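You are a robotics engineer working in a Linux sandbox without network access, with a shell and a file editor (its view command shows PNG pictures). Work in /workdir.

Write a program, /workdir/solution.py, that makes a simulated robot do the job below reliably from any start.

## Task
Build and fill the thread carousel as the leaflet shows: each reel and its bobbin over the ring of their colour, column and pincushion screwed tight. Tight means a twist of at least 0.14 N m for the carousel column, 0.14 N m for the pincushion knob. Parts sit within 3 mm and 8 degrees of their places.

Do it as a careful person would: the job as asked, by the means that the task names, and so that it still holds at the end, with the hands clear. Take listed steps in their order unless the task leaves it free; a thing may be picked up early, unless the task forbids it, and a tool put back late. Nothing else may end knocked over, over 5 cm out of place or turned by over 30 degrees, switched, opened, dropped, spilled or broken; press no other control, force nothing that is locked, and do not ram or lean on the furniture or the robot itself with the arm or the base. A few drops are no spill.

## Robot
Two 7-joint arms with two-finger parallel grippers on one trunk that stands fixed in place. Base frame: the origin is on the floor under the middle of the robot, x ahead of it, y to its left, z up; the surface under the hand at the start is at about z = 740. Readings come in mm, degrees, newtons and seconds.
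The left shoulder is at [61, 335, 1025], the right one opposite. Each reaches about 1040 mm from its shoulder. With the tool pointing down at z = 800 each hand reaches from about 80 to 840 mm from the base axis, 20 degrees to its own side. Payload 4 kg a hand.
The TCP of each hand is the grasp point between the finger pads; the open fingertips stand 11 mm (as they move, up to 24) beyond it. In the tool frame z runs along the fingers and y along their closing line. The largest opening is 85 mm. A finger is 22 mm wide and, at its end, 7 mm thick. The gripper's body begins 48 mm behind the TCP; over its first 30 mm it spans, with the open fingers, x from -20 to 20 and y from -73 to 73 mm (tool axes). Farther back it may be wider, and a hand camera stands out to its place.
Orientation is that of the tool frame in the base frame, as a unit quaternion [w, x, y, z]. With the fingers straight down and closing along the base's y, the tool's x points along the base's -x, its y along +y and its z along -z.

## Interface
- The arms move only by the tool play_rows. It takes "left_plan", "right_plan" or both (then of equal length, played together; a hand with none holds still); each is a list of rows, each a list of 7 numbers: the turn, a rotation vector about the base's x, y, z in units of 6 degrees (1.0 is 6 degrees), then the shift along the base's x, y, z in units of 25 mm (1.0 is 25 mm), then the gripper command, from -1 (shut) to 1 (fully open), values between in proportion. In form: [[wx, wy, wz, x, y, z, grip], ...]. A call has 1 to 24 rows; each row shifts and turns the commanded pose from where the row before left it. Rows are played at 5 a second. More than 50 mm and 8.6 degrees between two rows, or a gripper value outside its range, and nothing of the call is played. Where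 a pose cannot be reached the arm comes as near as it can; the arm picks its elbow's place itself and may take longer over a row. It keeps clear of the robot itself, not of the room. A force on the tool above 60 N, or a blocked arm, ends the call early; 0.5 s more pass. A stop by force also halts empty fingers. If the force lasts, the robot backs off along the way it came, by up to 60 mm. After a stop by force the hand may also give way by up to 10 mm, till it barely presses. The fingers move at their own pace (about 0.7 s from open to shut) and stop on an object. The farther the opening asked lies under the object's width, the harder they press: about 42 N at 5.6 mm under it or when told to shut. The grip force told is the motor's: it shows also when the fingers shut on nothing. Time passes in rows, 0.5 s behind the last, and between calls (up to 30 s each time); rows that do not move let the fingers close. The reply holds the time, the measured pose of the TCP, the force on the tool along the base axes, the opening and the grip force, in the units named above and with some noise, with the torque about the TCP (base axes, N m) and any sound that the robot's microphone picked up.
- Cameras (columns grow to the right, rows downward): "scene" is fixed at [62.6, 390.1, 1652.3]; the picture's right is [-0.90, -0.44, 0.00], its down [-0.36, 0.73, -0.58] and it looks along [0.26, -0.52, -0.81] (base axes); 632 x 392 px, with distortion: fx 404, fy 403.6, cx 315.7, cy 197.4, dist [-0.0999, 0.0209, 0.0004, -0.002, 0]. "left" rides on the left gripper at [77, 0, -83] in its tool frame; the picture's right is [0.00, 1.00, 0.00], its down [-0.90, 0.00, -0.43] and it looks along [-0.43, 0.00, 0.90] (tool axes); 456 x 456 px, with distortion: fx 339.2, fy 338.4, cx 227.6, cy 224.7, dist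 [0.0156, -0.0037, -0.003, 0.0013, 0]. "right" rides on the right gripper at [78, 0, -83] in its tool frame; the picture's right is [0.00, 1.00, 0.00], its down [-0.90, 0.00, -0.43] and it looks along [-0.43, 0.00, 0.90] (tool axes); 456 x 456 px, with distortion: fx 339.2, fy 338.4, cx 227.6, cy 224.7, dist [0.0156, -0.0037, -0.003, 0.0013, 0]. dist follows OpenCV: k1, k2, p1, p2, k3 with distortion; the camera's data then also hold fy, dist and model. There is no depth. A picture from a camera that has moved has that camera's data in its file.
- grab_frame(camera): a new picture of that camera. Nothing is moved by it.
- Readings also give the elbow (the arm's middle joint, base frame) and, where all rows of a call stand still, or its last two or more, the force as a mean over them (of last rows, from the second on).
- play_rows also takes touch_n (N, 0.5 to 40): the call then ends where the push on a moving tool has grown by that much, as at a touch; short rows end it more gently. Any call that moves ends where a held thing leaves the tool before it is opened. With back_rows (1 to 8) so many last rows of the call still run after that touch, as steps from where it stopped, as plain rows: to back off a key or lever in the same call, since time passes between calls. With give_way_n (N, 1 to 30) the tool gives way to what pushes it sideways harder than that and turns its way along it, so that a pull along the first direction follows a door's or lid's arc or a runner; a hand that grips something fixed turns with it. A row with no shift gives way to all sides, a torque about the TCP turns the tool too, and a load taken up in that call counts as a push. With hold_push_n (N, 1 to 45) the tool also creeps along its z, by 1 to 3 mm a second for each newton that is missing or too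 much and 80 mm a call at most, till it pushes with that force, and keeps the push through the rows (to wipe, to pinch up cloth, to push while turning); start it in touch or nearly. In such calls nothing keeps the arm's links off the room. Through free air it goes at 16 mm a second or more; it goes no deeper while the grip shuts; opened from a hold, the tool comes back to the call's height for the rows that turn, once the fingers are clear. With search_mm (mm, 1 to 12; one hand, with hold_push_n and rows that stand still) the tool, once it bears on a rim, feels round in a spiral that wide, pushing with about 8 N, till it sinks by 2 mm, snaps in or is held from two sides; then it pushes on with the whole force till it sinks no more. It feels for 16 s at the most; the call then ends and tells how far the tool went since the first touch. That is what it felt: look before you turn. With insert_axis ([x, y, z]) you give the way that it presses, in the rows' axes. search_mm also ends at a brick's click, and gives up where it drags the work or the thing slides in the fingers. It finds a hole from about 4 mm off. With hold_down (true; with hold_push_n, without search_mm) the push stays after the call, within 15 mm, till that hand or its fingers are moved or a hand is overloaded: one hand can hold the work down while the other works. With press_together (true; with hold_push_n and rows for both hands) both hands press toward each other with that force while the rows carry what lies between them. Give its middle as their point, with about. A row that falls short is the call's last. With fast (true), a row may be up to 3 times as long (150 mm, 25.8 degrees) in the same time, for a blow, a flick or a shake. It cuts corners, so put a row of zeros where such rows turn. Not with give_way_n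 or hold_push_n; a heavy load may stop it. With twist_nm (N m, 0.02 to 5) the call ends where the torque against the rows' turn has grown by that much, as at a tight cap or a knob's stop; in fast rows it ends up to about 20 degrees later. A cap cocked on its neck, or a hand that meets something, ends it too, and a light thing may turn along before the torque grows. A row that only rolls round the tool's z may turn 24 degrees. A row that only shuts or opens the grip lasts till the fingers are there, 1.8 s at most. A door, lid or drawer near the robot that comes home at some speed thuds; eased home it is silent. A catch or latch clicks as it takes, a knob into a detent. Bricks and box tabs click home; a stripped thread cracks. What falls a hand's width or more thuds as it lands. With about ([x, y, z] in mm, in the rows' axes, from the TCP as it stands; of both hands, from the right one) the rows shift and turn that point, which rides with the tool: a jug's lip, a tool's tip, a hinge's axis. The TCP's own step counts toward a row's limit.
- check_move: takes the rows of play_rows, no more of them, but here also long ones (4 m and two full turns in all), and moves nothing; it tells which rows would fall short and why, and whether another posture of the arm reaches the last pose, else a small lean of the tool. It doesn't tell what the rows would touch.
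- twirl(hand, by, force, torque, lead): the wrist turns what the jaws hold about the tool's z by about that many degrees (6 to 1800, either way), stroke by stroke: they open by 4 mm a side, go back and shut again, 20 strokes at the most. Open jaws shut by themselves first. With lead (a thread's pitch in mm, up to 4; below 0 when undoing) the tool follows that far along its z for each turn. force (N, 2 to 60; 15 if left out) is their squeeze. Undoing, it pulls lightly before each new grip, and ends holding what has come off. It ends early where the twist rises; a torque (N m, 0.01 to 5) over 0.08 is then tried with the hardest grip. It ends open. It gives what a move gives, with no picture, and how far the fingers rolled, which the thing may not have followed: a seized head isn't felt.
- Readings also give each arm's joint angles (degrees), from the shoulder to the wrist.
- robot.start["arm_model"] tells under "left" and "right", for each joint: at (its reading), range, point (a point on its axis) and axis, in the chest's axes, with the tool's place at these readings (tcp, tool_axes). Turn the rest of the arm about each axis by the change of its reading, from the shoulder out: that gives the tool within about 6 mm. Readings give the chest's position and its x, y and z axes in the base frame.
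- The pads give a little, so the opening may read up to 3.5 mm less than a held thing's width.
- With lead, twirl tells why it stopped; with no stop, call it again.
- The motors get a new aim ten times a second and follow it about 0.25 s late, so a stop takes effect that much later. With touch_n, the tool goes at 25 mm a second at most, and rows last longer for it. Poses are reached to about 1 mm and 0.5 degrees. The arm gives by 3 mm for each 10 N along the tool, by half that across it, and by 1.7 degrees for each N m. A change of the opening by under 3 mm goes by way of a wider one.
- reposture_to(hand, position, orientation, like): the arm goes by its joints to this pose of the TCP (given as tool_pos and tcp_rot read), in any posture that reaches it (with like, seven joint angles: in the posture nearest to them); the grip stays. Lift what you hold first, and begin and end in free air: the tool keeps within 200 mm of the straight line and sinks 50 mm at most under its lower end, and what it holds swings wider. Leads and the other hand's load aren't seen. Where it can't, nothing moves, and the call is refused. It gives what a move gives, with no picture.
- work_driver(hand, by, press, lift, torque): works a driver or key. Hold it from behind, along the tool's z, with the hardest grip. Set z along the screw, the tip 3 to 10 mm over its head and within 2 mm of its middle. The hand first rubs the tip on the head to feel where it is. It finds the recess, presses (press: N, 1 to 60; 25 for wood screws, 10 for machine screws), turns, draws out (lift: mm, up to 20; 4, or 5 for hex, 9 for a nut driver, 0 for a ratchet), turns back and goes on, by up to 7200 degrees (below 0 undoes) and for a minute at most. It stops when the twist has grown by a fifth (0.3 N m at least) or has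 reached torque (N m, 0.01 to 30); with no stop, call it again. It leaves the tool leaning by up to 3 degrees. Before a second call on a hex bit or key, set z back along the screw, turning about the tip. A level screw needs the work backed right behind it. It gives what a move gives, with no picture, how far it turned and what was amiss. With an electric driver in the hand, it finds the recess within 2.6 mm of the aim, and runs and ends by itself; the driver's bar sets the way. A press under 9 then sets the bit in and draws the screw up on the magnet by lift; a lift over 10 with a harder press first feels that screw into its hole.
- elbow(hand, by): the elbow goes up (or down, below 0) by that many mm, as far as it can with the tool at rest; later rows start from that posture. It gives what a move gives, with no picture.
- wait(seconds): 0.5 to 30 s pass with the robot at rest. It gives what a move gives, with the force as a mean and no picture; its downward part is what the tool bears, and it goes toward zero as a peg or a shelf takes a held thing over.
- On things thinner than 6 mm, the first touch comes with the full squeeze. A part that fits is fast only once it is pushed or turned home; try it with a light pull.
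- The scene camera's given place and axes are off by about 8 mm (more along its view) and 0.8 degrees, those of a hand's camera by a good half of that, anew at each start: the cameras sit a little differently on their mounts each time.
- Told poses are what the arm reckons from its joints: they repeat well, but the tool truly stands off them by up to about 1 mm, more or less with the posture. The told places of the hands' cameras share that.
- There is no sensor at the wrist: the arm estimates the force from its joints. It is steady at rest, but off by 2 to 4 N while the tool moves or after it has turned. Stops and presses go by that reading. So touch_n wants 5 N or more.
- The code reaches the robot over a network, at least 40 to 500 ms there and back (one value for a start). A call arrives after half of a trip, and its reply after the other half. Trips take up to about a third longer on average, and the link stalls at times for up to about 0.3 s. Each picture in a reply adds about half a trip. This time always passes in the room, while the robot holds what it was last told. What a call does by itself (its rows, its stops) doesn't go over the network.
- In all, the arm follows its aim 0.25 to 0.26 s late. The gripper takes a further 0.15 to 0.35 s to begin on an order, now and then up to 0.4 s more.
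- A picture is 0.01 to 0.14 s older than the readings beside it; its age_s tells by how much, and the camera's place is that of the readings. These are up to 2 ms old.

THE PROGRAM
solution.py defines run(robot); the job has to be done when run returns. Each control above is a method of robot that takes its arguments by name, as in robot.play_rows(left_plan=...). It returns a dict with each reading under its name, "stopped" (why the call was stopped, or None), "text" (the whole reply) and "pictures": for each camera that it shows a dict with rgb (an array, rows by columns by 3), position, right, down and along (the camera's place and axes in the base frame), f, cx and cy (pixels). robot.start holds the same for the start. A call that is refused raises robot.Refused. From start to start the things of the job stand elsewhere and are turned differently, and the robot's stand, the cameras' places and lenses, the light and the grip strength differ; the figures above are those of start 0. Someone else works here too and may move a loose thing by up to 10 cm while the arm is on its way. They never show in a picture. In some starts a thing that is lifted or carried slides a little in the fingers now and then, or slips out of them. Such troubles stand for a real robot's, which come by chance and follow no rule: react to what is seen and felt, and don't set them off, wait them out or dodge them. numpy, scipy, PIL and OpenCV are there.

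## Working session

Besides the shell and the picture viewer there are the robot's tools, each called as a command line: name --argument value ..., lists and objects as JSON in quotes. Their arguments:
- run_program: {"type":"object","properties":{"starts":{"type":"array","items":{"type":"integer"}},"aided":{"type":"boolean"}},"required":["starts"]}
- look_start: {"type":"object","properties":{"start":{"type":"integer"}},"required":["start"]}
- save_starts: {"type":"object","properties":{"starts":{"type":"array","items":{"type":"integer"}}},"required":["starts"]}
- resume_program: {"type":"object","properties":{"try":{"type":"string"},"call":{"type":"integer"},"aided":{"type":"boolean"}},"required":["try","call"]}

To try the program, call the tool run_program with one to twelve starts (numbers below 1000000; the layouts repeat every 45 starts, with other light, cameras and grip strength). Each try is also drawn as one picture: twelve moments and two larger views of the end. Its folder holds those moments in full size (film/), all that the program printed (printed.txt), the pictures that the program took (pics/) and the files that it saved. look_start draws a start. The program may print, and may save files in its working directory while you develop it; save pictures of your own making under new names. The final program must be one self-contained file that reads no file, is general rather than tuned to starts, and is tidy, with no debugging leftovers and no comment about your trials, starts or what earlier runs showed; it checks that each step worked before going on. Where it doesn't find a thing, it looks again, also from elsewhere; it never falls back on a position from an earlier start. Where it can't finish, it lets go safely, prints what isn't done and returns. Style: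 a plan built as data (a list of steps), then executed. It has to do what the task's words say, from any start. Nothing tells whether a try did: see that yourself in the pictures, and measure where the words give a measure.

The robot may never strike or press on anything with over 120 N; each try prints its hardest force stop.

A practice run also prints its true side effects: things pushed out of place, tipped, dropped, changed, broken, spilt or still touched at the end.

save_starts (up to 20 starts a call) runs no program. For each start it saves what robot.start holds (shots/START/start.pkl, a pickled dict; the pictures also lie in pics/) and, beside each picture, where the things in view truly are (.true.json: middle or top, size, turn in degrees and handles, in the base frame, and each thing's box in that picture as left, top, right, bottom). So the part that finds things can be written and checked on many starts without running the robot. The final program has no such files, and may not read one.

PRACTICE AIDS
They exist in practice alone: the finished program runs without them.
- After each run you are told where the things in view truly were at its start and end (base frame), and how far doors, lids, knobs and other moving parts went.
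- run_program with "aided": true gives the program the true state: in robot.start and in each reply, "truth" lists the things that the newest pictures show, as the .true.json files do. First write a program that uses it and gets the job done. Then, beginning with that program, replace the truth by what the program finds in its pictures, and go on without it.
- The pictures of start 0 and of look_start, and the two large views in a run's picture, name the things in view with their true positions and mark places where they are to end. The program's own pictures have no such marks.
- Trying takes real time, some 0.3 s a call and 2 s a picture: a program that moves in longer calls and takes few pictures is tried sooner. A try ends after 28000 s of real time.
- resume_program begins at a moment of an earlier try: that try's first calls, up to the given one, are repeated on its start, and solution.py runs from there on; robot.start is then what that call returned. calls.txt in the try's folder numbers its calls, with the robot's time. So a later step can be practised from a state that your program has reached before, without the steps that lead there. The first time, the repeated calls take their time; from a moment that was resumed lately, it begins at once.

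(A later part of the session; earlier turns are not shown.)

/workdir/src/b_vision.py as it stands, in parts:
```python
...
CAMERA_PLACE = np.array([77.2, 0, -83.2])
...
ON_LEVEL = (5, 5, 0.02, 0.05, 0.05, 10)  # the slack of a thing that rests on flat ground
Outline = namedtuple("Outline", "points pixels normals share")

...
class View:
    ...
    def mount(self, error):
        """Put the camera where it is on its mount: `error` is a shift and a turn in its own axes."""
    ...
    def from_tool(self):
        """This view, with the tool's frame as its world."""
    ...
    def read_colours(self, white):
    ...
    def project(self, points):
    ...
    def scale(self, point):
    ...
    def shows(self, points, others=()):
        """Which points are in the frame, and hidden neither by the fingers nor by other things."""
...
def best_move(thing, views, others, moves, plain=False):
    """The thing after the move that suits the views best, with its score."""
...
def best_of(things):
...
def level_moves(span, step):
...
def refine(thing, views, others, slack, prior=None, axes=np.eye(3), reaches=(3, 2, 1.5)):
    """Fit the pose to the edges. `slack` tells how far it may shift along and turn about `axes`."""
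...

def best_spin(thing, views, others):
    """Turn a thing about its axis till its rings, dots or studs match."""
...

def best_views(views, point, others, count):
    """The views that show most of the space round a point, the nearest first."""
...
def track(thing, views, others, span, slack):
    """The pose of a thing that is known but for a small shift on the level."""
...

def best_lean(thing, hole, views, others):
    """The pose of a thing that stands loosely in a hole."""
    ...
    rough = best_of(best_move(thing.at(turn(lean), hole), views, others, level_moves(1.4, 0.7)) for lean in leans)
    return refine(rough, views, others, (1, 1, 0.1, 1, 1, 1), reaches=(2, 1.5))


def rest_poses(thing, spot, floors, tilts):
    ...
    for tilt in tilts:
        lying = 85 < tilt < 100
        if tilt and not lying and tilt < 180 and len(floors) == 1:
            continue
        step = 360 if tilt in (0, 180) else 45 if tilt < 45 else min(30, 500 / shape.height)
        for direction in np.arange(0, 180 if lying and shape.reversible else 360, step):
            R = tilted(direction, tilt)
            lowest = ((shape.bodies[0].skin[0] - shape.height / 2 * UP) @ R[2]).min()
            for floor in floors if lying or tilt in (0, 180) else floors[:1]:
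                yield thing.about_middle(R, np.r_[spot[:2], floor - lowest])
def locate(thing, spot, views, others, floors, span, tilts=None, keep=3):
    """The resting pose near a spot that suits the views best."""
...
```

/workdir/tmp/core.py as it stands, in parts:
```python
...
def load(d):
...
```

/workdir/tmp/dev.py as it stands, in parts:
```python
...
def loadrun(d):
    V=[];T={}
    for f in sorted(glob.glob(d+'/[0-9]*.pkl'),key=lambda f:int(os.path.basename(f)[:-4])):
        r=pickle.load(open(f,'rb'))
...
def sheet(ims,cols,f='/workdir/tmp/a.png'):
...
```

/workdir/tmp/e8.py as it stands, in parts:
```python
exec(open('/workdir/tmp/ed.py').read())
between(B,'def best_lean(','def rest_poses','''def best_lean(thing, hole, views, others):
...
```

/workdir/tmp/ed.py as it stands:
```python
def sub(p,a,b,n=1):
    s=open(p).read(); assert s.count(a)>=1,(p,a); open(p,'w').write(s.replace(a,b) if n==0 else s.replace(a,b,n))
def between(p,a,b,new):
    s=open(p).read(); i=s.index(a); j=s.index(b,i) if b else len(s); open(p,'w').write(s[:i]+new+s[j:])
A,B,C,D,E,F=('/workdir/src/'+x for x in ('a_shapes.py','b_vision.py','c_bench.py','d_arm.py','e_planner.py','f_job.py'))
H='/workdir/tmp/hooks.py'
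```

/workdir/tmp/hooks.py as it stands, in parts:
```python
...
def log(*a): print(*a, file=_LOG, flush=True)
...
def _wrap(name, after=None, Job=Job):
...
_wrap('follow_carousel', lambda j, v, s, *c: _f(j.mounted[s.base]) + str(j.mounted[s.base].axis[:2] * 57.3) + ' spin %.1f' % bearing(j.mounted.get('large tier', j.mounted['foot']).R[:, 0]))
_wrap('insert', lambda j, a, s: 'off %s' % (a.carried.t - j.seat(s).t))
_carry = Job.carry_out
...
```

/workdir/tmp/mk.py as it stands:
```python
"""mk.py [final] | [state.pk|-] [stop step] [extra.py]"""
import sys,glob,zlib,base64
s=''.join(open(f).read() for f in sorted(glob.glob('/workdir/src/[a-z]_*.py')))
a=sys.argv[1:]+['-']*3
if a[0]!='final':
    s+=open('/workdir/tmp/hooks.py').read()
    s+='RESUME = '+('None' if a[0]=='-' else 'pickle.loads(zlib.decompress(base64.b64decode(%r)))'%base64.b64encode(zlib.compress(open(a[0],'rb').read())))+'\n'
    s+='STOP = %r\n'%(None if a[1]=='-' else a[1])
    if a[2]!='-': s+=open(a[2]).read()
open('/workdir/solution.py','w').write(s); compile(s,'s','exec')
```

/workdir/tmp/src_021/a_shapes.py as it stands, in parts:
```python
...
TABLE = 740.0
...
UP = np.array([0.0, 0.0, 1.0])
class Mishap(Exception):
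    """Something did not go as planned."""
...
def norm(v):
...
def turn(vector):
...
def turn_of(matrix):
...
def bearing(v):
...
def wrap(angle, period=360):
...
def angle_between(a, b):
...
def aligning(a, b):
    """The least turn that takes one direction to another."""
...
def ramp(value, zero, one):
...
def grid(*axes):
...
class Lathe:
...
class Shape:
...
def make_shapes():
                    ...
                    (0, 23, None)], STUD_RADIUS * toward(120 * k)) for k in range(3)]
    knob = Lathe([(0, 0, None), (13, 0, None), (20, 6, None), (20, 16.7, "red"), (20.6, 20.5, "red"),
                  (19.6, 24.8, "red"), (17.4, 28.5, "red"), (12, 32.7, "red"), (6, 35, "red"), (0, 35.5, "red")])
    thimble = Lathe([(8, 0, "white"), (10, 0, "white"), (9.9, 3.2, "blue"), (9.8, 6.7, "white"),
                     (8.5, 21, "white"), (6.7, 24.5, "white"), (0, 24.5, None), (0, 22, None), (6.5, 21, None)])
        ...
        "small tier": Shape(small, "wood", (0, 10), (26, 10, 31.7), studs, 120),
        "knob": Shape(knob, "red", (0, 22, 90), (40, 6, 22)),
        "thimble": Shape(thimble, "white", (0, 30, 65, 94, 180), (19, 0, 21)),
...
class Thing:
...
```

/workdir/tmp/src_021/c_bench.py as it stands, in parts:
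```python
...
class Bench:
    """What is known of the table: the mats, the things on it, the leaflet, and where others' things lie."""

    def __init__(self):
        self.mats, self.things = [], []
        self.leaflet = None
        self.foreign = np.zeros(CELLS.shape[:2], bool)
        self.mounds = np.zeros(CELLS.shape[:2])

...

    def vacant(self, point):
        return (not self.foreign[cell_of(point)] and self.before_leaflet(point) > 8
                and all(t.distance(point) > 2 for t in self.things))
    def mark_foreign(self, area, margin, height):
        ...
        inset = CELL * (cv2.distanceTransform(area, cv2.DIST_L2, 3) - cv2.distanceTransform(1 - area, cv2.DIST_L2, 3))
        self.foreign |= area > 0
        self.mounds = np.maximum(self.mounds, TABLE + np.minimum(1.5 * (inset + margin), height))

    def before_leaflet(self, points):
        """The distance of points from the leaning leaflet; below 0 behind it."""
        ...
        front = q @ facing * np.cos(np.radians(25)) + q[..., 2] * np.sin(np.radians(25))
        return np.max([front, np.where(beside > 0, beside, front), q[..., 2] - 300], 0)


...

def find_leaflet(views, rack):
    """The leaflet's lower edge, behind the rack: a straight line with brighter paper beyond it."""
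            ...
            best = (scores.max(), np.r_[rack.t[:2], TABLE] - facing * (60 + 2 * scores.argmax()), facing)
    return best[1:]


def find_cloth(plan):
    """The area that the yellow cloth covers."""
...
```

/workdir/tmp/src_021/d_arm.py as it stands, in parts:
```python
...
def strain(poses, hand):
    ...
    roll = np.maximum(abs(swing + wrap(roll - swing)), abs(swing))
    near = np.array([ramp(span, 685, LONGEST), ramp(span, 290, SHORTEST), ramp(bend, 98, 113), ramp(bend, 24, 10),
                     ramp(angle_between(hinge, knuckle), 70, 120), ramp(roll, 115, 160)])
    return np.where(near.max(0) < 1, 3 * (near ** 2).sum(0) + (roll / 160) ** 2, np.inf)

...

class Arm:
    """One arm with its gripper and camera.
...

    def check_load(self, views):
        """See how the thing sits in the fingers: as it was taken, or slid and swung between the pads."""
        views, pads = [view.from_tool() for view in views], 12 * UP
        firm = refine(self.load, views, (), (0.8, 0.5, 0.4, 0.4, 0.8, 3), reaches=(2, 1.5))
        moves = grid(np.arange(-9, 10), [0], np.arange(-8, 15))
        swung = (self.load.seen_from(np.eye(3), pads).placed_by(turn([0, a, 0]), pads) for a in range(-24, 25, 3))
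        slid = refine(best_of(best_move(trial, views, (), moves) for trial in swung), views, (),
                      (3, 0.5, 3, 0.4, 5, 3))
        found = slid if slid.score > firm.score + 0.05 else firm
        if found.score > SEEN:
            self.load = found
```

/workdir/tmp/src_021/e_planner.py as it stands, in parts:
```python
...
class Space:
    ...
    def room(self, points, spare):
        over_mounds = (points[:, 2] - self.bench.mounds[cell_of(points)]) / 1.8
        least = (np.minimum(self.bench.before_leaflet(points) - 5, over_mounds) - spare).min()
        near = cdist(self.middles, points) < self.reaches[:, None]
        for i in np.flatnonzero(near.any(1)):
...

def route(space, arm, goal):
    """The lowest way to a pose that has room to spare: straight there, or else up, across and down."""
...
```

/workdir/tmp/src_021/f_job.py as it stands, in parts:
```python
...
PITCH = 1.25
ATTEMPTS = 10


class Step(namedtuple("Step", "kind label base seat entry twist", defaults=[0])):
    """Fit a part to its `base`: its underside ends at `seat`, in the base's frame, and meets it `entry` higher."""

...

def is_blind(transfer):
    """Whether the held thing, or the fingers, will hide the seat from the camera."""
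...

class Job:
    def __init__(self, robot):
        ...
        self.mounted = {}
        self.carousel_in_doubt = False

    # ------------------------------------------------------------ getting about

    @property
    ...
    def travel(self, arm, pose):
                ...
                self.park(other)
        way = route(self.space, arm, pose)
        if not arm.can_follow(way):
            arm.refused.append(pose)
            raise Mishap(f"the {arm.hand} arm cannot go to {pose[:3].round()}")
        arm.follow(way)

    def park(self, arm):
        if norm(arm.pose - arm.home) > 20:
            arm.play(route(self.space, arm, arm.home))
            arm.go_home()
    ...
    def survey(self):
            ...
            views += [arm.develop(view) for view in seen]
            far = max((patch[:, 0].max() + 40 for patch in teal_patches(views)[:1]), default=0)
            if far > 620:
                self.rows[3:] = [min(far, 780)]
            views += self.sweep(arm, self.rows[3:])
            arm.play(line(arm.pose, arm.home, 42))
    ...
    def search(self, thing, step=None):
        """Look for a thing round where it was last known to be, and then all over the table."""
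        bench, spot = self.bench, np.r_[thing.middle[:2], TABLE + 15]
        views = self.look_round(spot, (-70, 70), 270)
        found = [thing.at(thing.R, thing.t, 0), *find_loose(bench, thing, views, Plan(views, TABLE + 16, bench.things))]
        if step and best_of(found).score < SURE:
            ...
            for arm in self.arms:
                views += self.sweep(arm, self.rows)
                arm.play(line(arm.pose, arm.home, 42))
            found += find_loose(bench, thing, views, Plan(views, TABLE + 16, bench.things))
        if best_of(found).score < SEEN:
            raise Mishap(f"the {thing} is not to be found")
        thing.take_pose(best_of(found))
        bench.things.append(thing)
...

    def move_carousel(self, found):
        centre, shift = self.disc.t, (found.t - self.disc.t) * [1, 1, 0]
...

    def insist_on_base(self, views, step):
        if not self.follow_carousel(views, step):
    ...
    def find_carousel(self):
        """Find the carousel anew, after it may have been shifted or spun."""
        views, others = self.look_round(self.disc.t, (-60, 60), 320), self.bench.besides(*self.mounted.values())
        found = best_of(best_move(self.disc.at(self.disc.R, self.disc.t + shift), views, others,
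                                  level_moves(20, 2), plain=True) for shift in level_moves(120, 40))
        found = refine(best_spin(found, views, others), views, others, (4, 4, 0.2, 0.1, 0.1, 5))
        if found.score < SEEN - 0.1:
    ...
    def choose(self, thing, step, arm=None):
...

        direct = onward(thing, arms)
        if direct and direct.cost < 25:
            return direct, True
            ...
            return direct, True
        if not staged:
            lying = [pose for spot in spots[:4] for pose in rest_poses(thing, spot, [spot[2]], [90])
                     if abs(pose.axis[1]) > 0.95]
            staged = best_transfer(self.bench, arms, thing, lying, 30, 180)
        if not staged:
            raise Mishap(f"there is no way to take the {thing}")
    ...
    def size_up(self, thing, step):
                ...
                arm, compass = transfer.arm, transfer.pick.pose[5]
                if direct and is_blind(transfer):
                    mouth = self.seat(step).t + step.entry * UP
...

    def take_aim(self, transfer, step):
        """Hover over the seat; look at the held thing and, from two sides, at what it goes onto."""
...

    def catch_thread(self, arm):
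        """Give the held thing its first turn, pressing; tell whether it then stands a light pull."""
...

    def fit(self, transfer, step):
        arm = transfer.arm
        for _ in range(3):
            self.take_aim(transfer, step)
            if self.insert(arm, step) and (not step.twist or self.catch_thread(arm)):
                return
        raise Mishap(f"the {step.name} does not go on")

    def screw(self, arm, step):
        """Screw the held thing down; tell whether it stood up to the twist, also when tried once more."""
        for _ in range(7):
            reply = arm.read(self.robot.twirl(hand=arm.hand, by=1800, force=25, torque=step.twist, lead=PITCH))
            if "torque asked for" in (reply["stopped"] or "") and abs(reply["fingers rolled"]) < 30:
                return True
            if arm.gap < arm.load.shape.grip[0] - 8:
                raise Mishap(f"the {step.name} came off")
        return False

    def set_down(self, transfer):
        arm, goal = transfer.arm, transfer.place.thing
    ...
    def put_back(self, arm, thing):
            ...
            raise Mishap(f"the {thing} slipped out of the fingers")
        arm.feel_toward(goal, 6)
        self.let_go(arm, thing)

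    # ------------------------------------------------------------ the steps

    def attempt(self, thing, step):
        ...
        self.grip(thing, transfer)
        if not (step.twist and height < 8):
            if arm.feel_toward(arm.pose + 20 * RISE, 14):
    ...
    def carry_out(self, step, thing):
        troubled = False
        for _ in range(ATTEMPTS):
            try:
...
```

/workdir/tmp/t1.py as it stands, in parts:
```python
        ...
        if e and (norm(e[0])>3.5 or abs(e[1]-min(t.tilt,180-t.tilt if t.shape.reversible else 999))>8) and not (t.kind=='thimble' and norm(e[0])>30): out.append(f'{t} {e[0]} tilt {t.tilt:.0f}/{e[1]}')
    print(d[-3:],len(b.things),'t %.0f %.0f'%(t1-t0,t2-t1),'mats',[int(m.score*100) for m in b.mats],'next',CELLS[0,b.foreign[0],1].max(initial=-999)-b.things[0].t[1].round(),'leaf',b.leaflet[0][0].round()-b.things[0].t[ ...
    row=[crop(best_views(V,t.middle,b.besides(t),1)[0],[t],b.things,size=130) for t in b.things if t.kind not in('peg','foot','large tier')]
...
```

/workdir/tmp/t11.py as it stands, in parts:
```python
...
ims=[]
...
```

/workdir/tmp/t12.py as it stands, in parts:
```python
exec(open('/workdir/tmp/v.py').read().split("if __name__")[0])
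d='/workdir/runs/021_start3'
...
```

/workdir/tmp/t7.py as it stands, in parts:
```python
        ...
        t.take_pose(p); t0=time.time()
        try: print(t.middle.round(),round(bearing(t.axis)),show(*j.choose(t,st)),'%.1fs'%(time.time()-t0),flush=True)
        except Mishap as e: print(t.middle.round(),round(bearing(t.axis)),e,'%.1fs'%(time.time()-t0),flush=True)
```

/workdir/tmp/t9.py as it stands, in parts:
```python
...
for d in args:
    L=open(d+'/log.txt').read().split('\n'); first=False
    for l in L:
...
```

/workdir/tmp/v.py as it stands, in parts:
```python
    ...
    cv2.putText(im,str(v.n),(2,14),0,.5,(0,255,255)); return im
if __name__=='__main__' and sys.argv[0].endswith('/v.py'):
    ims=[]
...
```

```bash
cd /workdir; cat > tmp/e9.py <<'EOF'
exec(open('/workdir/tmp/ed.py').read())
# ---- shapes
between(A,'    knob = Lathe(','    thimble = Lathe(','''    knob = Lathe([(0, 0, None), (4, 0, "brown"), (13, 0, "brown"), (20, 6, "brown"), (20, 16.7, "red"),
                  (20.6, 20.5, "red"), (19.6, 24.8, "red"), (17.4, 28.5, "red"), (12, 32.7, "red"), (6, 35, "red"),
                  (0, 35.5, "red")])
''')
sub(A,'Shape(knob, "red", (0, 22, 90), (40, 6, 22))','Shape(knob, "red", (0, 22, 110, 180), (40, 6, 18))')
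# ---- vision
between(B,'def best_spin','def best_views','''def best_spin(thing, views, others, angles=None):
    """Turn a thing about its axis till its rings, dots or studs match."""
    period = thing.shape.period
    if not period:
        return thing
    if angles is None:
        angles = wrap(np.arange(0, period, min(12, 300 / thing.shape.radius)), period)
    return best_of(best_move(thing.at(thing.R @ turn(a * UP), thing.t), views, others, level_moves(1, 1))
                   for a in angles)


''')
sub(B,'''def best_lean(''','''def track_spin(thing, views, others, span, angles):
    """The pose of a part of the carousel, which may also have spun by one of these angles."""
    still = track(thing, views, others, span, ON_AXLE)
    spun = refine(best_spin(still, views, others, angles), views, others, ON_AXLE)
    return spun if spun.score > still.score + 0.02 else still


def best_lean(''')
sub(B,'''    return refine(rough, views, others, (1, 1, 0.1, 1, 1, 1), reaches=(2, 1.5))
''','''    found = refine(rough, views, others, (1, 1, 0.1, 1, 1, 1), reaches=(2, 1.5))
    return found.at(aligning(UP, found.point(found.shape.height) - hole), hole)
''')
sub(B,'''Outline = namedtuple''','''ON_AXLE = (4, 4, 0.2, 0.1, 0.1, 5)
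Outline = namedtuple''')
sub(B,"        lying = 85 < tilt < 100\n","        lying = 85 < tilt < 120\n")
# ---- bench
sub(C,'''    """What is known of the table: the mats, the things on it, the leaflet, and where others' things lie."""
''','''    """What is known of the table: the mats, the things on it, the leaflet, and where others' things lie.

    The bounds round the leaflet and others' things are drawn wide; `leeway` takes them back for a part close by.
    """
''')
sub(C,'''        self.leaflet = None
        self.foreign = np.zeros(CELLS.shape[:2], bool)
''','''        self.leaflet, self.leeway = None, 0
        self.foreign = np.zeros(CELLS.shape[:2])
''')
sub(C,"return (not self.foreign[cell_of(point)] and self","return (self.foreign[cell_of(point)] <= self.leeway and self")
sub(C,"        self.foreign |= area > 0\n","        self.foreign = np.maximum(self.foreign, inset)\n")
sub(C,'''    def before_leaflet(self, points):''','''    def over_mounds(self, points):
        return (points[..., 2] - self.mounds[cell_of(points)]) / 1.8 + self.leeway

    def before_leaflet(self, points):''')
sub(C,"q[..., 2] - 300], 0)\n","q[..., 2] - 300], 0) + self.leeway\n")
sub(C,'''    def vacant(self, point):''','''    def widen(self):
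        self.leeway = min(self.leeway + 8, 32)

    def vacant(self, point):''')
# ---- arm
sub(D,'''    near = np.array([ramp(span, 685, LONGEST), ramp(span, 290, SHORTEST), ramp(bend, 98, 113), ramp(bend, 24, 10),
                     ramp(angle_between(hinge, knuckle), 70, 120), ramp(roll, 115, 160)])
''','''    beside = np.maximum(abs(wrist[..., 1] + SHOULDERS[hand][1]) - abs(SHOULDERS[hand][1]), 0)
    from_trunk = np.hypot(norm(wrist[..., ::2]), beside)
    near = np.array([ramp(span, 685, LONGEST), ramp(span, 290, SHORTEST), ramp(bend, 98, 113), ramp(bend, 24, 10),
                     ramp(angle_between(hinge, knuckle), 70, 120), ramp(roll, 115, 160), ramp(from_trunk, 260, 170)])
''')
sub(D,'''class Arm:''','''def through(marks, step):
    """Poses on a way from mark to mark, the first left out."""
    return np.vstack([line(a, b, step) for a, b in zip(marks, marks[1:]) if norm(a - b) > 0.01] or marks[-1:])


class Arm:''')
between(D,'    def check_load',None,'''    def check_load(self, views):
        """See whether the held thing has slid or swung between the pads, and if so, how it sits now."""
        views, pads = [view.from_tool() for view in views], 12 * UP
        firm = refine(self.load, views, (), (0.8, 0.5, 0.4, 0.4, 0.8, 3), reaches=(2, 1.5))
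        moves = grid(np.arange(-9, 10), [0], np.arange(-8, 15))
        swung = (self.load.seen_from(np.eye(3), pads).placed_by(turn([0, a, 0]), pads) for a in range(-24, 25, 3))
        slid = refine(best_of(best_move(trial, views, (), moves) for trial in swung), views, (),
                      (3, 0.5, 3, 0.4, 5, 3))
        moved = norm(slid.middle - self.load.middle) > 3 or angle_between(slid.axis, self.load.axis) > 5
        if moved and slid.score > max(firm.score + 0.05, SEEN):
            self.load = slid
''')
# ---- planner
sub(E,'''        over_mounds = (points[:, 2] - self.bench.mounds[cell_of(points)]) / 1.8
        least = (np.minimum(self.bench.before_leaflet(points) - 5, over_mounds) - spare).min()
''','''        least = (np.minimum(self.bench.before_leaflet(points) - 5, self.bench.over_mounds(points)) - spare).min()
''')
between(E,'def route(',None,'''def raised(pose, height, lean=1):
    return np.r_[pose[:2], height, lean * pose[3:5], pose[5]]


def route(space, arm, goal, possible):
    """The lowest possible way to a pose that has room to spare.

    It leads straight there; or up, across and down; or does so with the tool set upright for the crossing.
    """
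    points, spare = hand_points(round(arm.opening))
    if arm.load:
        skin = np.vstack([body.skin[0] for body in arm.load.shape.bodies]) @ arm.load.R.T + arm.load.t
        points, spare = np.vstack([points, skin]), np.r_[spare, np.zeros(len(skin))]
    start = arm.pose
    heights = np.arange(max(start[2], goal[2]), 1100, 15)
    leaning = [[start, goal]] + [[raised(start, z), raised(goal, z)] for z in heights]
    upright = [[start + lift * RISE, raised(start, z, 0), raised(goal, z, 0), goal + lift * RISE]
               for lift in (20, 50, 90) for z in heights]
    for crossings in (leaning, upright):
        for marks in crossings:
            if space.clear(within_reach(np.vstack([marks[0], through(marks, 15)]), arm.hand), (points, spare), 14):
                way = through([start, *marks, goal], 30 if arm.load else 42)
                way = np.vstack([within_reach(way, arm.hand)[:-1], goal])
                if possible(way):
                    return way
                break
    arm.refused.append(goal)
    raise Mishap(f"there is no way for the {arm.hand} hand to {goal[:3].round()}")
''')
# ---- job
sub(F,'''ATTEMPTS = 10
''','''ATTEMPTS = 10
AIMS = np.array([(0, 0, 0), (0, 0, 0), (1.2, 0, 0), (-1.2, 0, 0), (0, 1.2, 0), (0, -1.2, 0)])  # off the hole as seen
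RIDERS = {"foot": ("foot",), "large tier": ("large tier", "peg", "reel", "bobbin"),
          "small tier": ("small tier", "thimble")}  # what spins along with each
''')
between(F,'def is_blind','class Job','''def sight_gap(transfer, step):
    """How far over its base the held thing must hover for the camera to see past it; 0 if it never can."""
    pose, goal = transfer.place.pose, transfer.place.thing
    eye, radius = pose[:3] + axes_of(pose) @ CAMERA_PLACE - goal.t, goal.shape.radius
    gap = 10 + (radius + (9 if "peg" in step.base else 3)) * eye[2] / max(norm(eye[:2]) - radius, 1)
    return gap if gap < 95 and norm(pose[3:5]) < 35 else 0


''')
sub(F,'''        self.carousel_in_doubt = False

    # ------------------------------------------------------------ getting about''','''        self.carousel_in_doubt = False
        self.slants = itertools.cycle((0, 35, -35))  # so that a search does not repeat the views of the last

    # ------------------------------------------------------------ getting about''')
sub(F,'''        way = route(self.space, arm, pose)
        if not arm.can_follow(way):
            arm.refused.append(pose)
            raise Mishap(f"the {arm.hand} arm cannot go to {pose[:3].round()}")
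        arm.follow(way)
''','''        arm.follow(route(self.space, arm, pose, arm.can_follow))
''')
sub(F,"arm.play(route(self.space, arm, arm.home))","arm.play(route(self.space, arm, arm.home, lambda way: True))")
sub(F,'''            far = max((patch[:, 0].max() + 40 for patch in teal_patches(views)[:1]), default=0)
            if far > 620:
                self.rows[3:] = [min(far, 780)]
''','''            for patch in teal_patches(views)[:1]:
                far = max(patch[:, 0].max() + 40, patch[:, 0].min() + 290)
                self.rows[3:] = [min(far, 780)] if far > 620 else []
''')
sub(F,'''        bench, spot = self.bench, np.r_[thing.middle[:2], TABLE + 15]
        views = self.look_round(spot, (-70, 70), 270)
''','''        bench, spot, slant = self.bench, np.r_[thing.middle[:2], TABLE + 15], next(self.slants)
        views = self.look_round(spot, (slant - 70, slant + 70), 270)
''')
sub(F,"views += self.sweep(arm, self.rows)\n","views += self.sweep(arm, np.minimum(np.add(self.rows, slant), 780))\n")
sub(F,'''            raise Mishap(f"the {thing} is not to be found")
''','''            bench.widen()
            raise Mishap(f"the {thing} is not to be found")
''')
between(F,'    def move_carousel','    def insist_on_base','''    def move_along(self, tier, found):
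        """Give the foot or a tier its new place and turn, and likewise all that goes with it."""
        centre, shift, disc = tier.t, (found.t - tier.t) * [1, 1, 0], self.disc
        spin = turn(turn_of(found.R @ tier.R.T) * UP)
        for thing in self.mounted.values():
            if thing.kind in RIDERS[tier.kind]:
                thing.take_pose(thing.at(spin @ thing.R, centre + shift + spin @ (thing.t - centre)))
            elif tier is disc:
                thing.take_pose(thing.at(thing.R, thing.t + shift))

    def follow_carousel(self, views, step):
        """Bring the carousel, and above all the base of this step, up to date; tell whether it is where it was."""
        base, disc = self.mounted[step.base], self.disc
        found = track_spin(disc, views, self.bench.besides(disc), 8, np.arange(-21, 21.1, 1.75))
        if found.score > SEEN:
            self.move_along(disc, found)
        if base.kind in ("foot", "large tier"):
            return found.score > SEEN
        others = self.bench.besides(base)
        if base.kind == "peg":
            upper = best_lean(base, base.t, views, others)
        elif base.kind == "column":
            upper = track(base, views, others, 3, (1, 1, 0.1, 0.3, 0.3, 8))
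        else:
            upper = track_spin(base, views, others, 3, np.arange(-60, 60, 4))
        if upper.score > SEEN - 0.1:
            self.move_along(base, upper) if base.kind == "small tier" else base.take_pose(upper)
        return max(found.score, upper.score if base.kind == "small tier" else 0) > SEEN - 0.05

''')
between(F,'        found = refine(best_spin(found, views, others), views, others, (4, 4','        self.carousel_in_doubt = False','''        found = refine(best_spin(found, views, others), views, others, ON_AXLE)
        if found.score < SEEN - 0.1:
            raise Mishap("the carousel is not to be found")
        self.move_along(self.disc, found)
        if "small tier" in self.mounted:
            tier = self.mounted["small tier"]
            self.move_along(tier, track_spin(tier, views, self.bench.besides(tier), 3, np.arange(-60, 60, 4)))
''')
sub(F,"self.look_round(self.disc.t, (-60, 60), 320), self.bench.besides(*self.mounted.values())","self.look_round(self.disc.t, np.add((-60, 60), next(self.slants)), 320), self.bench.besides(*self.mounted.values())")
sub(F,'''        views, others = self.look_round(self.disc.t, np.add((-60, 60), next(self.slants)), 320), self.bench.besides(*self.mounted.values())
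''','''        views = self.look_round(self.disc.t, np.add((-60, 60), next(self.slants)), 320)
        others = self.bench.besides(*self.mounted.values())
''')
sub(F,"        direct = onward(thing, arms)\n","        direct = None if step.twist and thing.tilt > 7 else onward(thing, arms)\n")
sub(F,'''        if not staged:
            raise Mishap(f"there is no way to take the {thing}")
''','''        if not staged:
            self.bench.widen()
            self.bench.things.remove(thing)
            raise Mishap(f"there is no way to take the {thing}")
''')
sub(F,"if direct and is_blind(transfer):","if direct and not sight_gap(transfer, step):")
between(F,'    def take_aim','    def catch_thread','''    def take_aim(self, transfer, step, check_load):
        """Hover over the seat; look at the held thing and, from two sides, at what it goes onto."""
        arm, seat, gap = transfer.arm, self.seat(step).t, sight_gap(transfer, step)
        hover = transfer.place.pose + np.r_[seat - transfer.place.thing.t + (step.entry + (gap or 15)) * UP, 0, 0, 0]
        turns = turn(np.array([[55], [-55], [35], [-35]]) * UP)
        aside = pose_of(turns @ axes_of(hover), seat + turns @ (hover[:3] - seat), arm.hand)
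        costs = strain(aside, arm.hand) + shunned(arm, aside) + (aside[:, 5] - hover[5]) ** 2 / 1e4 + [0, 0, 1, 1]
        views = []
        for pose in [aside[costs.argmin()], hover] if gap and costs.min() < 4 else [hover]:
            self.travel(arm, within_reach(pose[None], arm.hand)[0])
            views.append(arm.look())
        if check_load:
            arm.check_load(views)
        for view in views:
            view.load = arm.load.placed_by(view.tool_R, view.tool_t)
        if gap:
            self.insist_on_base(views, step)

    def insert(self, arm, step, aim):
        """Lower the held thing gently onto its base, setting a leaning peg upright; tell whether it went on."""
        base, seat = self.mounted[step.base], self.seat(step).t + aim
        mouth = base.t + base.R @ (step.seat + step.entry * UP) + aim
        arm.follow(line(arm.pose, arm.pose_for(UP, mouth + 12 * UP), 10))
        marks = [mouth + 3 * UP, mouth - 7 * UP, seat + max(step.entry - 15, 0) * UP, seat - 3 * UP]
        arm.play(through([arm.pose, *(arm.pose_for(UP, mark) for mark in marks)], 5), touch_n=6)
        for _ in range(3):
            offset = arm.carried.t - seat
            if offset[2] > step.home:
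                centred = arm.pose - np.r_[offset[:2], 0, 0, 0, 0] * (offset[2] < step.entry - 5)
                arm.press(np.linspace(arm.pose, centred, 10), 8)
            if arm.carried.t[2] - seat[2] > offset[2] - 2:
                break
        return arm.carried.t[2] - seat[2] < np.clip(step.entry / 2 - 1.5, step.home, 15)

''')
between(F,'    def fit(','    def set_down','''    def fit(self, transfer, step):
        arm = transfer.arm
        for k, aim in enumerate(AIMS):
            self.take_aim(transfer, step, check_load=step.kind != "peg" or k == 4)
            if self.insert(arm, step, aim) and (not step.twist or self.catch_thread(arm)):
                return
        raise Mishap(f"the {step.name} does not go on")

    def screw(self, arm, step):
        """Screw the held thing down; tell whether it stood up to the twist, also when tried once more."""
        for _ in range(7):
            reply = arm.read(self.robot.twirl(hand=arm.hand, by=1800, force=25, torque=step.twist, lead=PITCH))
            if "torque asked for" in (reply["stopped"] or "") and abs(reply["fingers rolled"]) < 30:
                return True
            if arm.gap < arm.load.shape.grip[0] - 8:
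                raise Mishap(f"the {step.name} came off")
        return False

''')
sub(F,'''        arm.feel_toward(goal, 6)
        self.let_go(arm, thing)
''','''        arm.feel_toward(goal, 6)
        if norm(arm.t - arm.source.pose[:3]) < 4:
            arm.load = arm.source.thing.seen_from(arm.R, arm.t)
        self.let_go(arm, thing)
''')
sub(F,"if not (step.twist and height < 8):","if not (step.twist and direct and height < 8):")
sub(F,'''        troubled = False
        for _ in range(ATTEMPTS):''','''        troubled, self.bench.leeway = False, 0
        for _ in range(ATTEMPTS):''')
sub(H,"_wrap('insert', lambda j, a, s:","_wrap('insert', lambda j, a, s, aim:")
EOF
python3 tmp/e9.py && python3 tmp/mk.py && python3 tmp/t11.py runs/021_start2 | head -20; sed -i 's/CELLS\[0,b.foreign\[0\],1\]/CELLS[0,b.foreign[0]>0,1]/' tmp/t1.py
```

```text
282 green reel 0.74 [ 2.8 -3.9] top [569.8 -48.8 851.4] (array([ 0.7,  0.1, -0.4]), 5) 1.9s
292 green reel 0.68 [-4.4 -2.4] top [549.3 -45.3 851.4] (array([ 0.5, -0.5, -0.4]), 6) 1.8s
326 green reel 0.73 [-4.4 -2.4] top [549.7 -44.9 851.4] (array([ 1. , -0.1, -0.4]), 6) 1.4s
370 blue reel 0.83 [-3.4 -2.5] top [626.4   6.7 851.8] (array([-0.1, -0.5, -0. ]), 5) 1.6s
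394 red reel 0.68 [-0.5 -3.4] top [577.6  75.4 852.2] (array([ 1. , -0.2,  0.2]), 4) 1.8s
419 yellow reel 0.57 [-2.9 -3.1] top [503.1  22.3 851.7] (array([-0.7, -0.4, -0.1]), 5) 1.7s
442 green bobbin 0.63 [ 0.1 -0.5] top [562.6 -44.3 851.7] (array([ 0.5,  0.1, -0.3]), 0) 1.7s
467 blue bobbin 0.74 [ 0.2 -0.1] top [631.8  11.3 852.1] (array([0.7, 0.4, 0.1]), 0) 1.7s
491 red bobbin 0.76 [ 0.4 -0.5] top [577.2  79.7 852.3] (array([0.9, 0.1, 0.3]), 0) 1.7s
516 yellow bobbin 0.52 [0.6 0.7] top [508.   26.1 852. ] (array([ 0.6,  0.6, -0. ]), 0) 1.7s
```

```bash
cd /workdir; cat > tmp/t13.py <<'EOF'
exec(open('/workdir/tmp/v.py').read().split("if __name__")[0])
import inspect
src=open('/workdir/src/c_bench.py').read(); i=src.index('def find_leaflet'); j=src.index('def find_cloth')
exec(src[i:j].replace('return best[1:]','print("%.2f"%best[0],best[1]-rack.t,bearing(-best[2]).round(),end=" "); raise KeyError'))
for d in sys.argv[1:]:
    fs=sorted(glob.glob(d+'/[0-9]*.pkl'),key=lambda f:int(os.path.basename(f)[:-4]))
    if '010' in d: V=loadrun(d)[0]
    else:
        n0=int(__import__('re').search(r'== washer after call (\d+)',open(d+'/log.txt').read())[1])
        cams=pickle.load(open(f'{d}/state_{n0}.pk','rb'))['cams']; V=[]
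        for f in fs:
            n=int(os.path.basename(f)[:-4])
            if n<=n0:
                v=loadpic(d,n); c=cams[v.hand=='left']; v.mount(c[0]); v.read_colours(c[1]); V.append(v)
    try: read_bench(V)
    except KeyError: pass
    P=teal_patches(V)[:2]
    print(d,[(p[:,0].min(),p[:,0].max()) for p in P],max(v.eye[0] for v in V).round(),flush=True)
EOF
python3 tmp/t13.py runs/010_* runs/021_* runs/019_start7 | sed 's/np.float64//g'
```

```text
0.41 [149.6 -10.5  -8.3] -4.0 runs/010_start141 [((350.0), (650.0)), ((353.0), (659.0))] 679.0
0.50 [147.4  12.9  -8.7] 5.0 runs/010_start142 [((299.0), (599.0)), ((299.0), (599.0))] 636.0
0.49 [121.5  10.6  -8.7] 5.0 runs/010_start144 [((452.0), (749.0)), ((446.0), (752.0))] 780.0
0.47 [132.4 -21.   -8.5] -9.0 runs/010_start147 [((350.0), (647.0)), ((350.0), (653.0))] 679.0
0.50 [142.    2.5  -8.5] 1.0 runs/010_start149 [((302.0), (599.0)), ((302.0), (599.0))] 629.0
0.46 [117.7   8.2  -8.6] 4.0 runs/010_start152 [((302.0), (599.0)), ((302.0), (599.0))] 631.0
0.50 [101.9  -3.6  -8.5] -2.0 runs/010_start163 [((302.0), (596.0)), ((302.0), (602.0))] 626.0
0.50 [137.7   9.6  -8.3] 4.0 runs/010_start166 [((401.0), (698.0)), ((413.0), (710.0))] 730.0
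0.18 [163.6  11.4  -8.5] 4.0 runs/010_start169 [((302.0), (599.0)), ((293.0), (590.0))] 630.0
0.50 [141.8  -7.4  -8.7] -3.0 runs/010_start170 [((302.0), (599.0)), ((305.0), (620.0))] 630.0
0.50 [159.9  -5.6  -8.5] -2.0 runs/010_start172 [((350.0), (647.0)), ((359.0), (665.0))] 683.0
0.45 [130.    2.3  -8.5] 1.0 runs/010_start175 [((302.0), (599.0)), ((305.0), (611.0))] 627.0
0.50 [135.5 -11.9  -9. ] -5.0 runs/021_start2 [((401.0), (698.0)), ((374.0), (686.0))] 738.0
0.48 [114.6 -18.1  -8.6] -9.0 runs/021_start3 [((302.0), (599.0)), ((296.0), (590.0))] 639.0
0.08 [58.7 12.5 -8.7] 12.0 runs/021_start9 [((449.0), (749.0)), ((446.0), (749.0))] 779.0
0.50 [147.4  12.9  -8.5] 5.0 runs/019_start7 [((302.0), (599.0)), ((302.0), (599.0))] 637.0
```

```bash
cd /workdir; cat > tmp/t14.py <<'EOF'
exec(open('/workdir/tmp/v.py').read().split("if __name__")[0])
d='/workdir/runs/021_start3'; ims=[]
for ns,spot in (([499,502],[633,201,755]),([542],[633,201,755]),([534,536,538],[633,201,755]),([454],[600,244,755]),([454,457],[600,244,755]),([475,478,481],[600,244,755])):
    vs=[loadpic(d,n) for n in ns]; b=Bench(); b.mats=vs[0].mats; b.things=[t for t in vs[0].things if t.kind!='knob']
    k=Thing('knob',None,np.eye(3),spot); spot=np.array(spot,float)
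    f=locate(k,spot,vs,b.things,b.floors(spot,28),16,keep=5); print(ns,f.middle,f.tilt.round(),bearing(f.axis).round(),'%.2f'%f.score)
    ims.append(draw(vs[-1],[f],32*vs[-1].scale(f.middle),vs[-1].project(f.middle),250))
for d,ns in (('runs/021_start2',None),):
    for n in sorted(int(f.split('/')[-1][:-4]) for f in glob.glob(d+'/*.pkl')):
        if 580<n<600:
            v=loadpic(d,n); b=Bench(); b.mats=v.mats; b.things=[t for t in v.things if t.kind!='knob']; spot=np.array([496,342,765.])
            if v.load or not v.shows(spot[None])[0]: continue
            f=locate(k,spot,[v],b.things,b.floors(spot,28),16,keep=5); print(n,f.middle,f.tilt.round(),'%.2f'%f.score)
sheet(ims,3)
EOF
python3 tmp/t14.py; python3 tmp/t7.py knob 110 runs/021_start2,runs/019_start7 4;  python3 tmp/t7.py knob 180 runs/021_start2 2
```

```text
[499, 502] [633.  198.6 757.7] 180.0 89.0 0.78
[542] [634.6 201.6 759.1] 107.0 29.0 0.70
[534, 536, 538] [631.5 200.  757.7] 180.0 59.0 0.89
[454] [605.3 241.2 760.5] 25.0 13.0 0.90
[454, 457] [605.7 242.  761.8] 21.0 35.0 0.93
[475, 478, 481] [606.9 239.9 762.2] 24.0 -36.0 0.92
582 [497.2 344.  766.5] 0.0 0.96
585 [496.4 342.1 766.6] 0.0 1.08
588 [496.1 342.6 766.5] 0.0 1.05
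591 [495.9 342.3 766.6] 0.0 1.05
[682. -54. 761.] 113 r staged c11 pick [684 -59 771   5   2 -67] place [777 -25  -1  87] 11.9s
[748.  27. 761.] -8 l staged c13 pick [742  33 782 -14  -4  -2] place [788 -24  -8 -79] 3.3s
[660. 106. 761.] -106 l staged c11 pick [662 112 781  -5   1  74] place [786  26  -4 -80] 11.7s
[685.  29. 761.] -121 l staged c11 pick [686  41 782 -20  -3  52] place [785  36  -2 -79] 9.9s
[534. 273. 769.] -78 r staged c11 pick [540 261 781  66  26  97] place [773   0  40   0] 2.8s
[579. 110. 761.] -106 r staged c10 pick [576 118 780  -9 -11  68] place [785 -24   6  73] 13.6s
[655.  88. 761.] -106 l staged c31 pick [ 647   79  777   38  -27 -106] place [ 770  -47   47 -135] 4.9s
[462. 233. 769.] -135 l staged c15 pick [ 458  224  781   47  -26 -136] place [ 770  -41   41 -135] 4.1s
[682. -54. 758.] 0 r staged c13 pick [686 -67 776  53  14 -75] place [783  35   1  83] 2.8s
[725. 101. 758.] 0 r staged c15 pick [725  84 777  55   0  90] place [786 -34 -10 101] 4.0s
```

View /workdir/tmp/a.png

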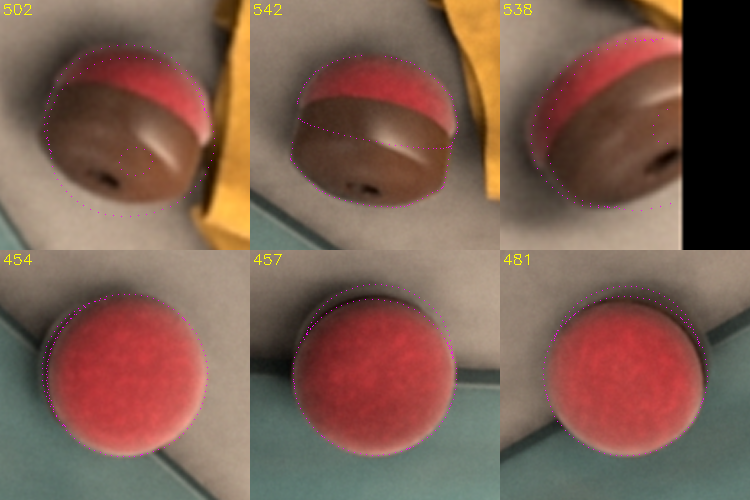

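```bash
cd /workdir; cat > tmp/e10.py <<'EOF'
exec(open('/workdir/tmp/ed.py').read())
sub(A,'(0, 22, 110, 180)','(0, 22, 105, 130, 155, 180)')
sub(B,'''        lying = 85 < tilt < 120
        if tilt and not lying and tilt < 180 and len(floors) == 1:
            continue
''','''        propped = 0 < tilt < 85
        if propped and len(floors) == 1:
            continue
''')
sub(B,"180 if lying and shape.reversible else 360","180 if tilt == 90 and shape.reversible else 360")
sub(B,"for floor in floors if lying or tilt in (0, 180) else floors[:1]:","for floor in floors[:1] if propped else floors:")
sub(F,'''        if upper.score > SEEN - 0.1:
            self.move_along(base, upper) if base.kind == "small tier" else base.take_pose(upper)
''','''        if upper.score > SEEN - 0.1:
            if base.kind == "small tier":
                self.move_along(base, upper)
            base.take_pose(upper)
''')
EOF
python3 tmp/e10.py; python3 tmp/t14.py
```

```text
[499, 502] [634.6 200.5 758.9] 135.0 25.0 1.01
[542] [633.8 200.9 757.2] 135.0 25.0 0.92
[534, 536, 538] [633.7 200.8 758.1] 137.0 21.0 1.06
[454] [605.3 241.2 760.5] 25.0 13.0 0.90
[454, 457] [605.7 242.  761.8] 21.0 35.0 0.93
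[475, 478, 481] [606.9 239.9 762.2] 24.0 -36.0 0.92
582 [497.2 344.  766.5] 0.0 0.96
585 [496.4 342.1 766.6] 0.0 1.08
588 [496.1 342.6 766.5] 0.0 1.05
591 [495.9 342.3 766.6] 0.0 1.05
```

View /workdir/tmp/a.png

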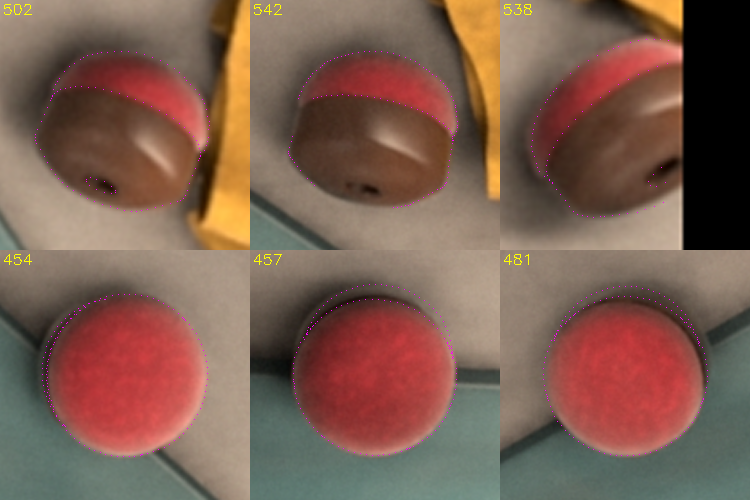

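```bash
cd /workdir; sed -i 's/(0, 22, 105, 130, 155, 180)/(0, 22, 90, 135, 180)/' src/a_shapes.py; python3 tmp/t7.py knob 135 runs/021_start2,runs/019_start7 5
```

```text
[682. -54. 760.] 113 r staged c12 pick [684 -58 784  -9  -4 -67] place [783 -34 -10 101] 6.4s
[748.  27. 760.] -8 r staged c15 pick [733  19 782  44 -14 -49] place [781  35   1  83] 2.6s
[660. 106. 760.] -106 l staged c12 pick [661 110 784  10  -3  74] place [783  36  -2 -79] 6.4s
[685.  29. 760.] -121 r staged c14 pick [689  37 780   9  -5  59] place [778 -34 -10 101] 9.4s
[694.  38. 760.] -8 r staged c11 pick [691  30 782  25   2 -28] place [785  35   1  83] 2.1s
[579. 110. 760.] -106 r staged c11 pick [580 116 775  10  -3  74] place [775 -35  -1  87] 6.3s
[655.  88. 760.] -106 r staged c13 pick [643  85 780   7 -31  56] place [790 -24   6  73] 5.1s
[462. 233. 768.] -135 r staged c10 pick [460 231 789  14 -14  45] place [785 -24   6  73] 6.2s
[630.  91. 760.] -78 r staged c11 pick [626  89 784  21 -10  93] place [787 -24   6  73] 4.2s
[581. 105. 760.] 28 l staged c11 pick [581 110 780 -21  10  37] place [785 -25  -1 -93] 2.9s
```

```bash
cd /workdir; python3 - <<'EOF'
exec(open('/workdir/tmp/ed.py').read())
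sub('/workdir/tmp/t7.py','''        try: print(t.middle.round(),round(bearing(t.axis)),show(*j.choose(t,st)),'%.1fs'%(time.time()-t0),flush=True)
''','''        try:
            print(t.middle.round(),round(bearing(t.axis)),end=': ')
            for _ in range(4):
                tr,direct=j.choose(t,st); t.take_pose(tr.place.thing); print('%s%.0f[%.0f,%.0f]>%.0f'%(tr.arm.hand[0],tr.cost,norm(tr.pick.pose[3:5]),norm(tr.place.pose[3:5]),t.tilt),end=' ')
                if direct: break
            print('%.1fs'%(time.time()-t0),flush=True)
''')
EOF
python3 tmp/t7.py knob 135 runs/021_start2,runs/019_start7 2; python3 tmp/t7.py column 90 runs/021_start2,runs/019_start7 2;  python3 tmp/t7.py "red peg" 90 runs/021_start2,runs/019_start7 2; python3 tmp/t7.py "first thimble" 180 runs/021_start2,runs/019_start7 1
```

```text
[682. -54. 760.] 113: r12[10,35]>90 r7[69,22]>0 r0[0,0]>0 7.5s
[748.  27. 760.] -8: r15[46,35]>90 l8[69,22]>0 l0[0,0]>0 3.1s
[450. 208. 768.] -50: l11[20,25]>90 r9[50,40]>0 l0[0,0]>0 6.0s
[484. 240. 768.] 0: l10[20,25]>90 r9[50,40]>0 l0[0,0]>0 4.2s
[483. 210. 762.] 13: l10[52,40]>0 r0[0,0]>0 1.2s
[610. 239. 762.] -97: r9[50,40]>0 r0[0,0]>0 1.1s
[435. 223. 762.] 4: l11[50,40]>0 l0[0,0]>0 1.1s
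[485. 255. 762.] -72: r9[61,30]>0 l0[0,0]>0 0.8s
[ 501. -207.  752.] 0: r16[0,90]>0 4.3s
[ 575. -143.  752.] 107: r17[0,90]>0 4.7s
[ 413. -154.  751.] 161: l20[0,90]>0 4.5s
[ 454. -222.  751.] 143: r20[0,90]>0 4.2s
[ 500. -136.  761.] 0: r14[55,35]>90 l11[50,40]>0 r2[7,7]>0 38.8s
[498. 122. 752.] 0: l17[55,35]>90 r14[40,50]>0 r2[7,7]>0 32.4s
```

```bash
cd /workdir; df -h . | tail -1; du -sh runs/021_start2 runs; free -m; python3 tmp/mk.py; rm -rf tmp/src_023; cp -r src tmp/src_023
```

```text
/dev/vda        252G  3.4G   78G   5% /
160M	runs/021_start2
1.7G	runs
               total        used        free      shared  buff/cache   available
Mem:            3984         352        3471          13         391        3632
Swap:              0           0           0
```

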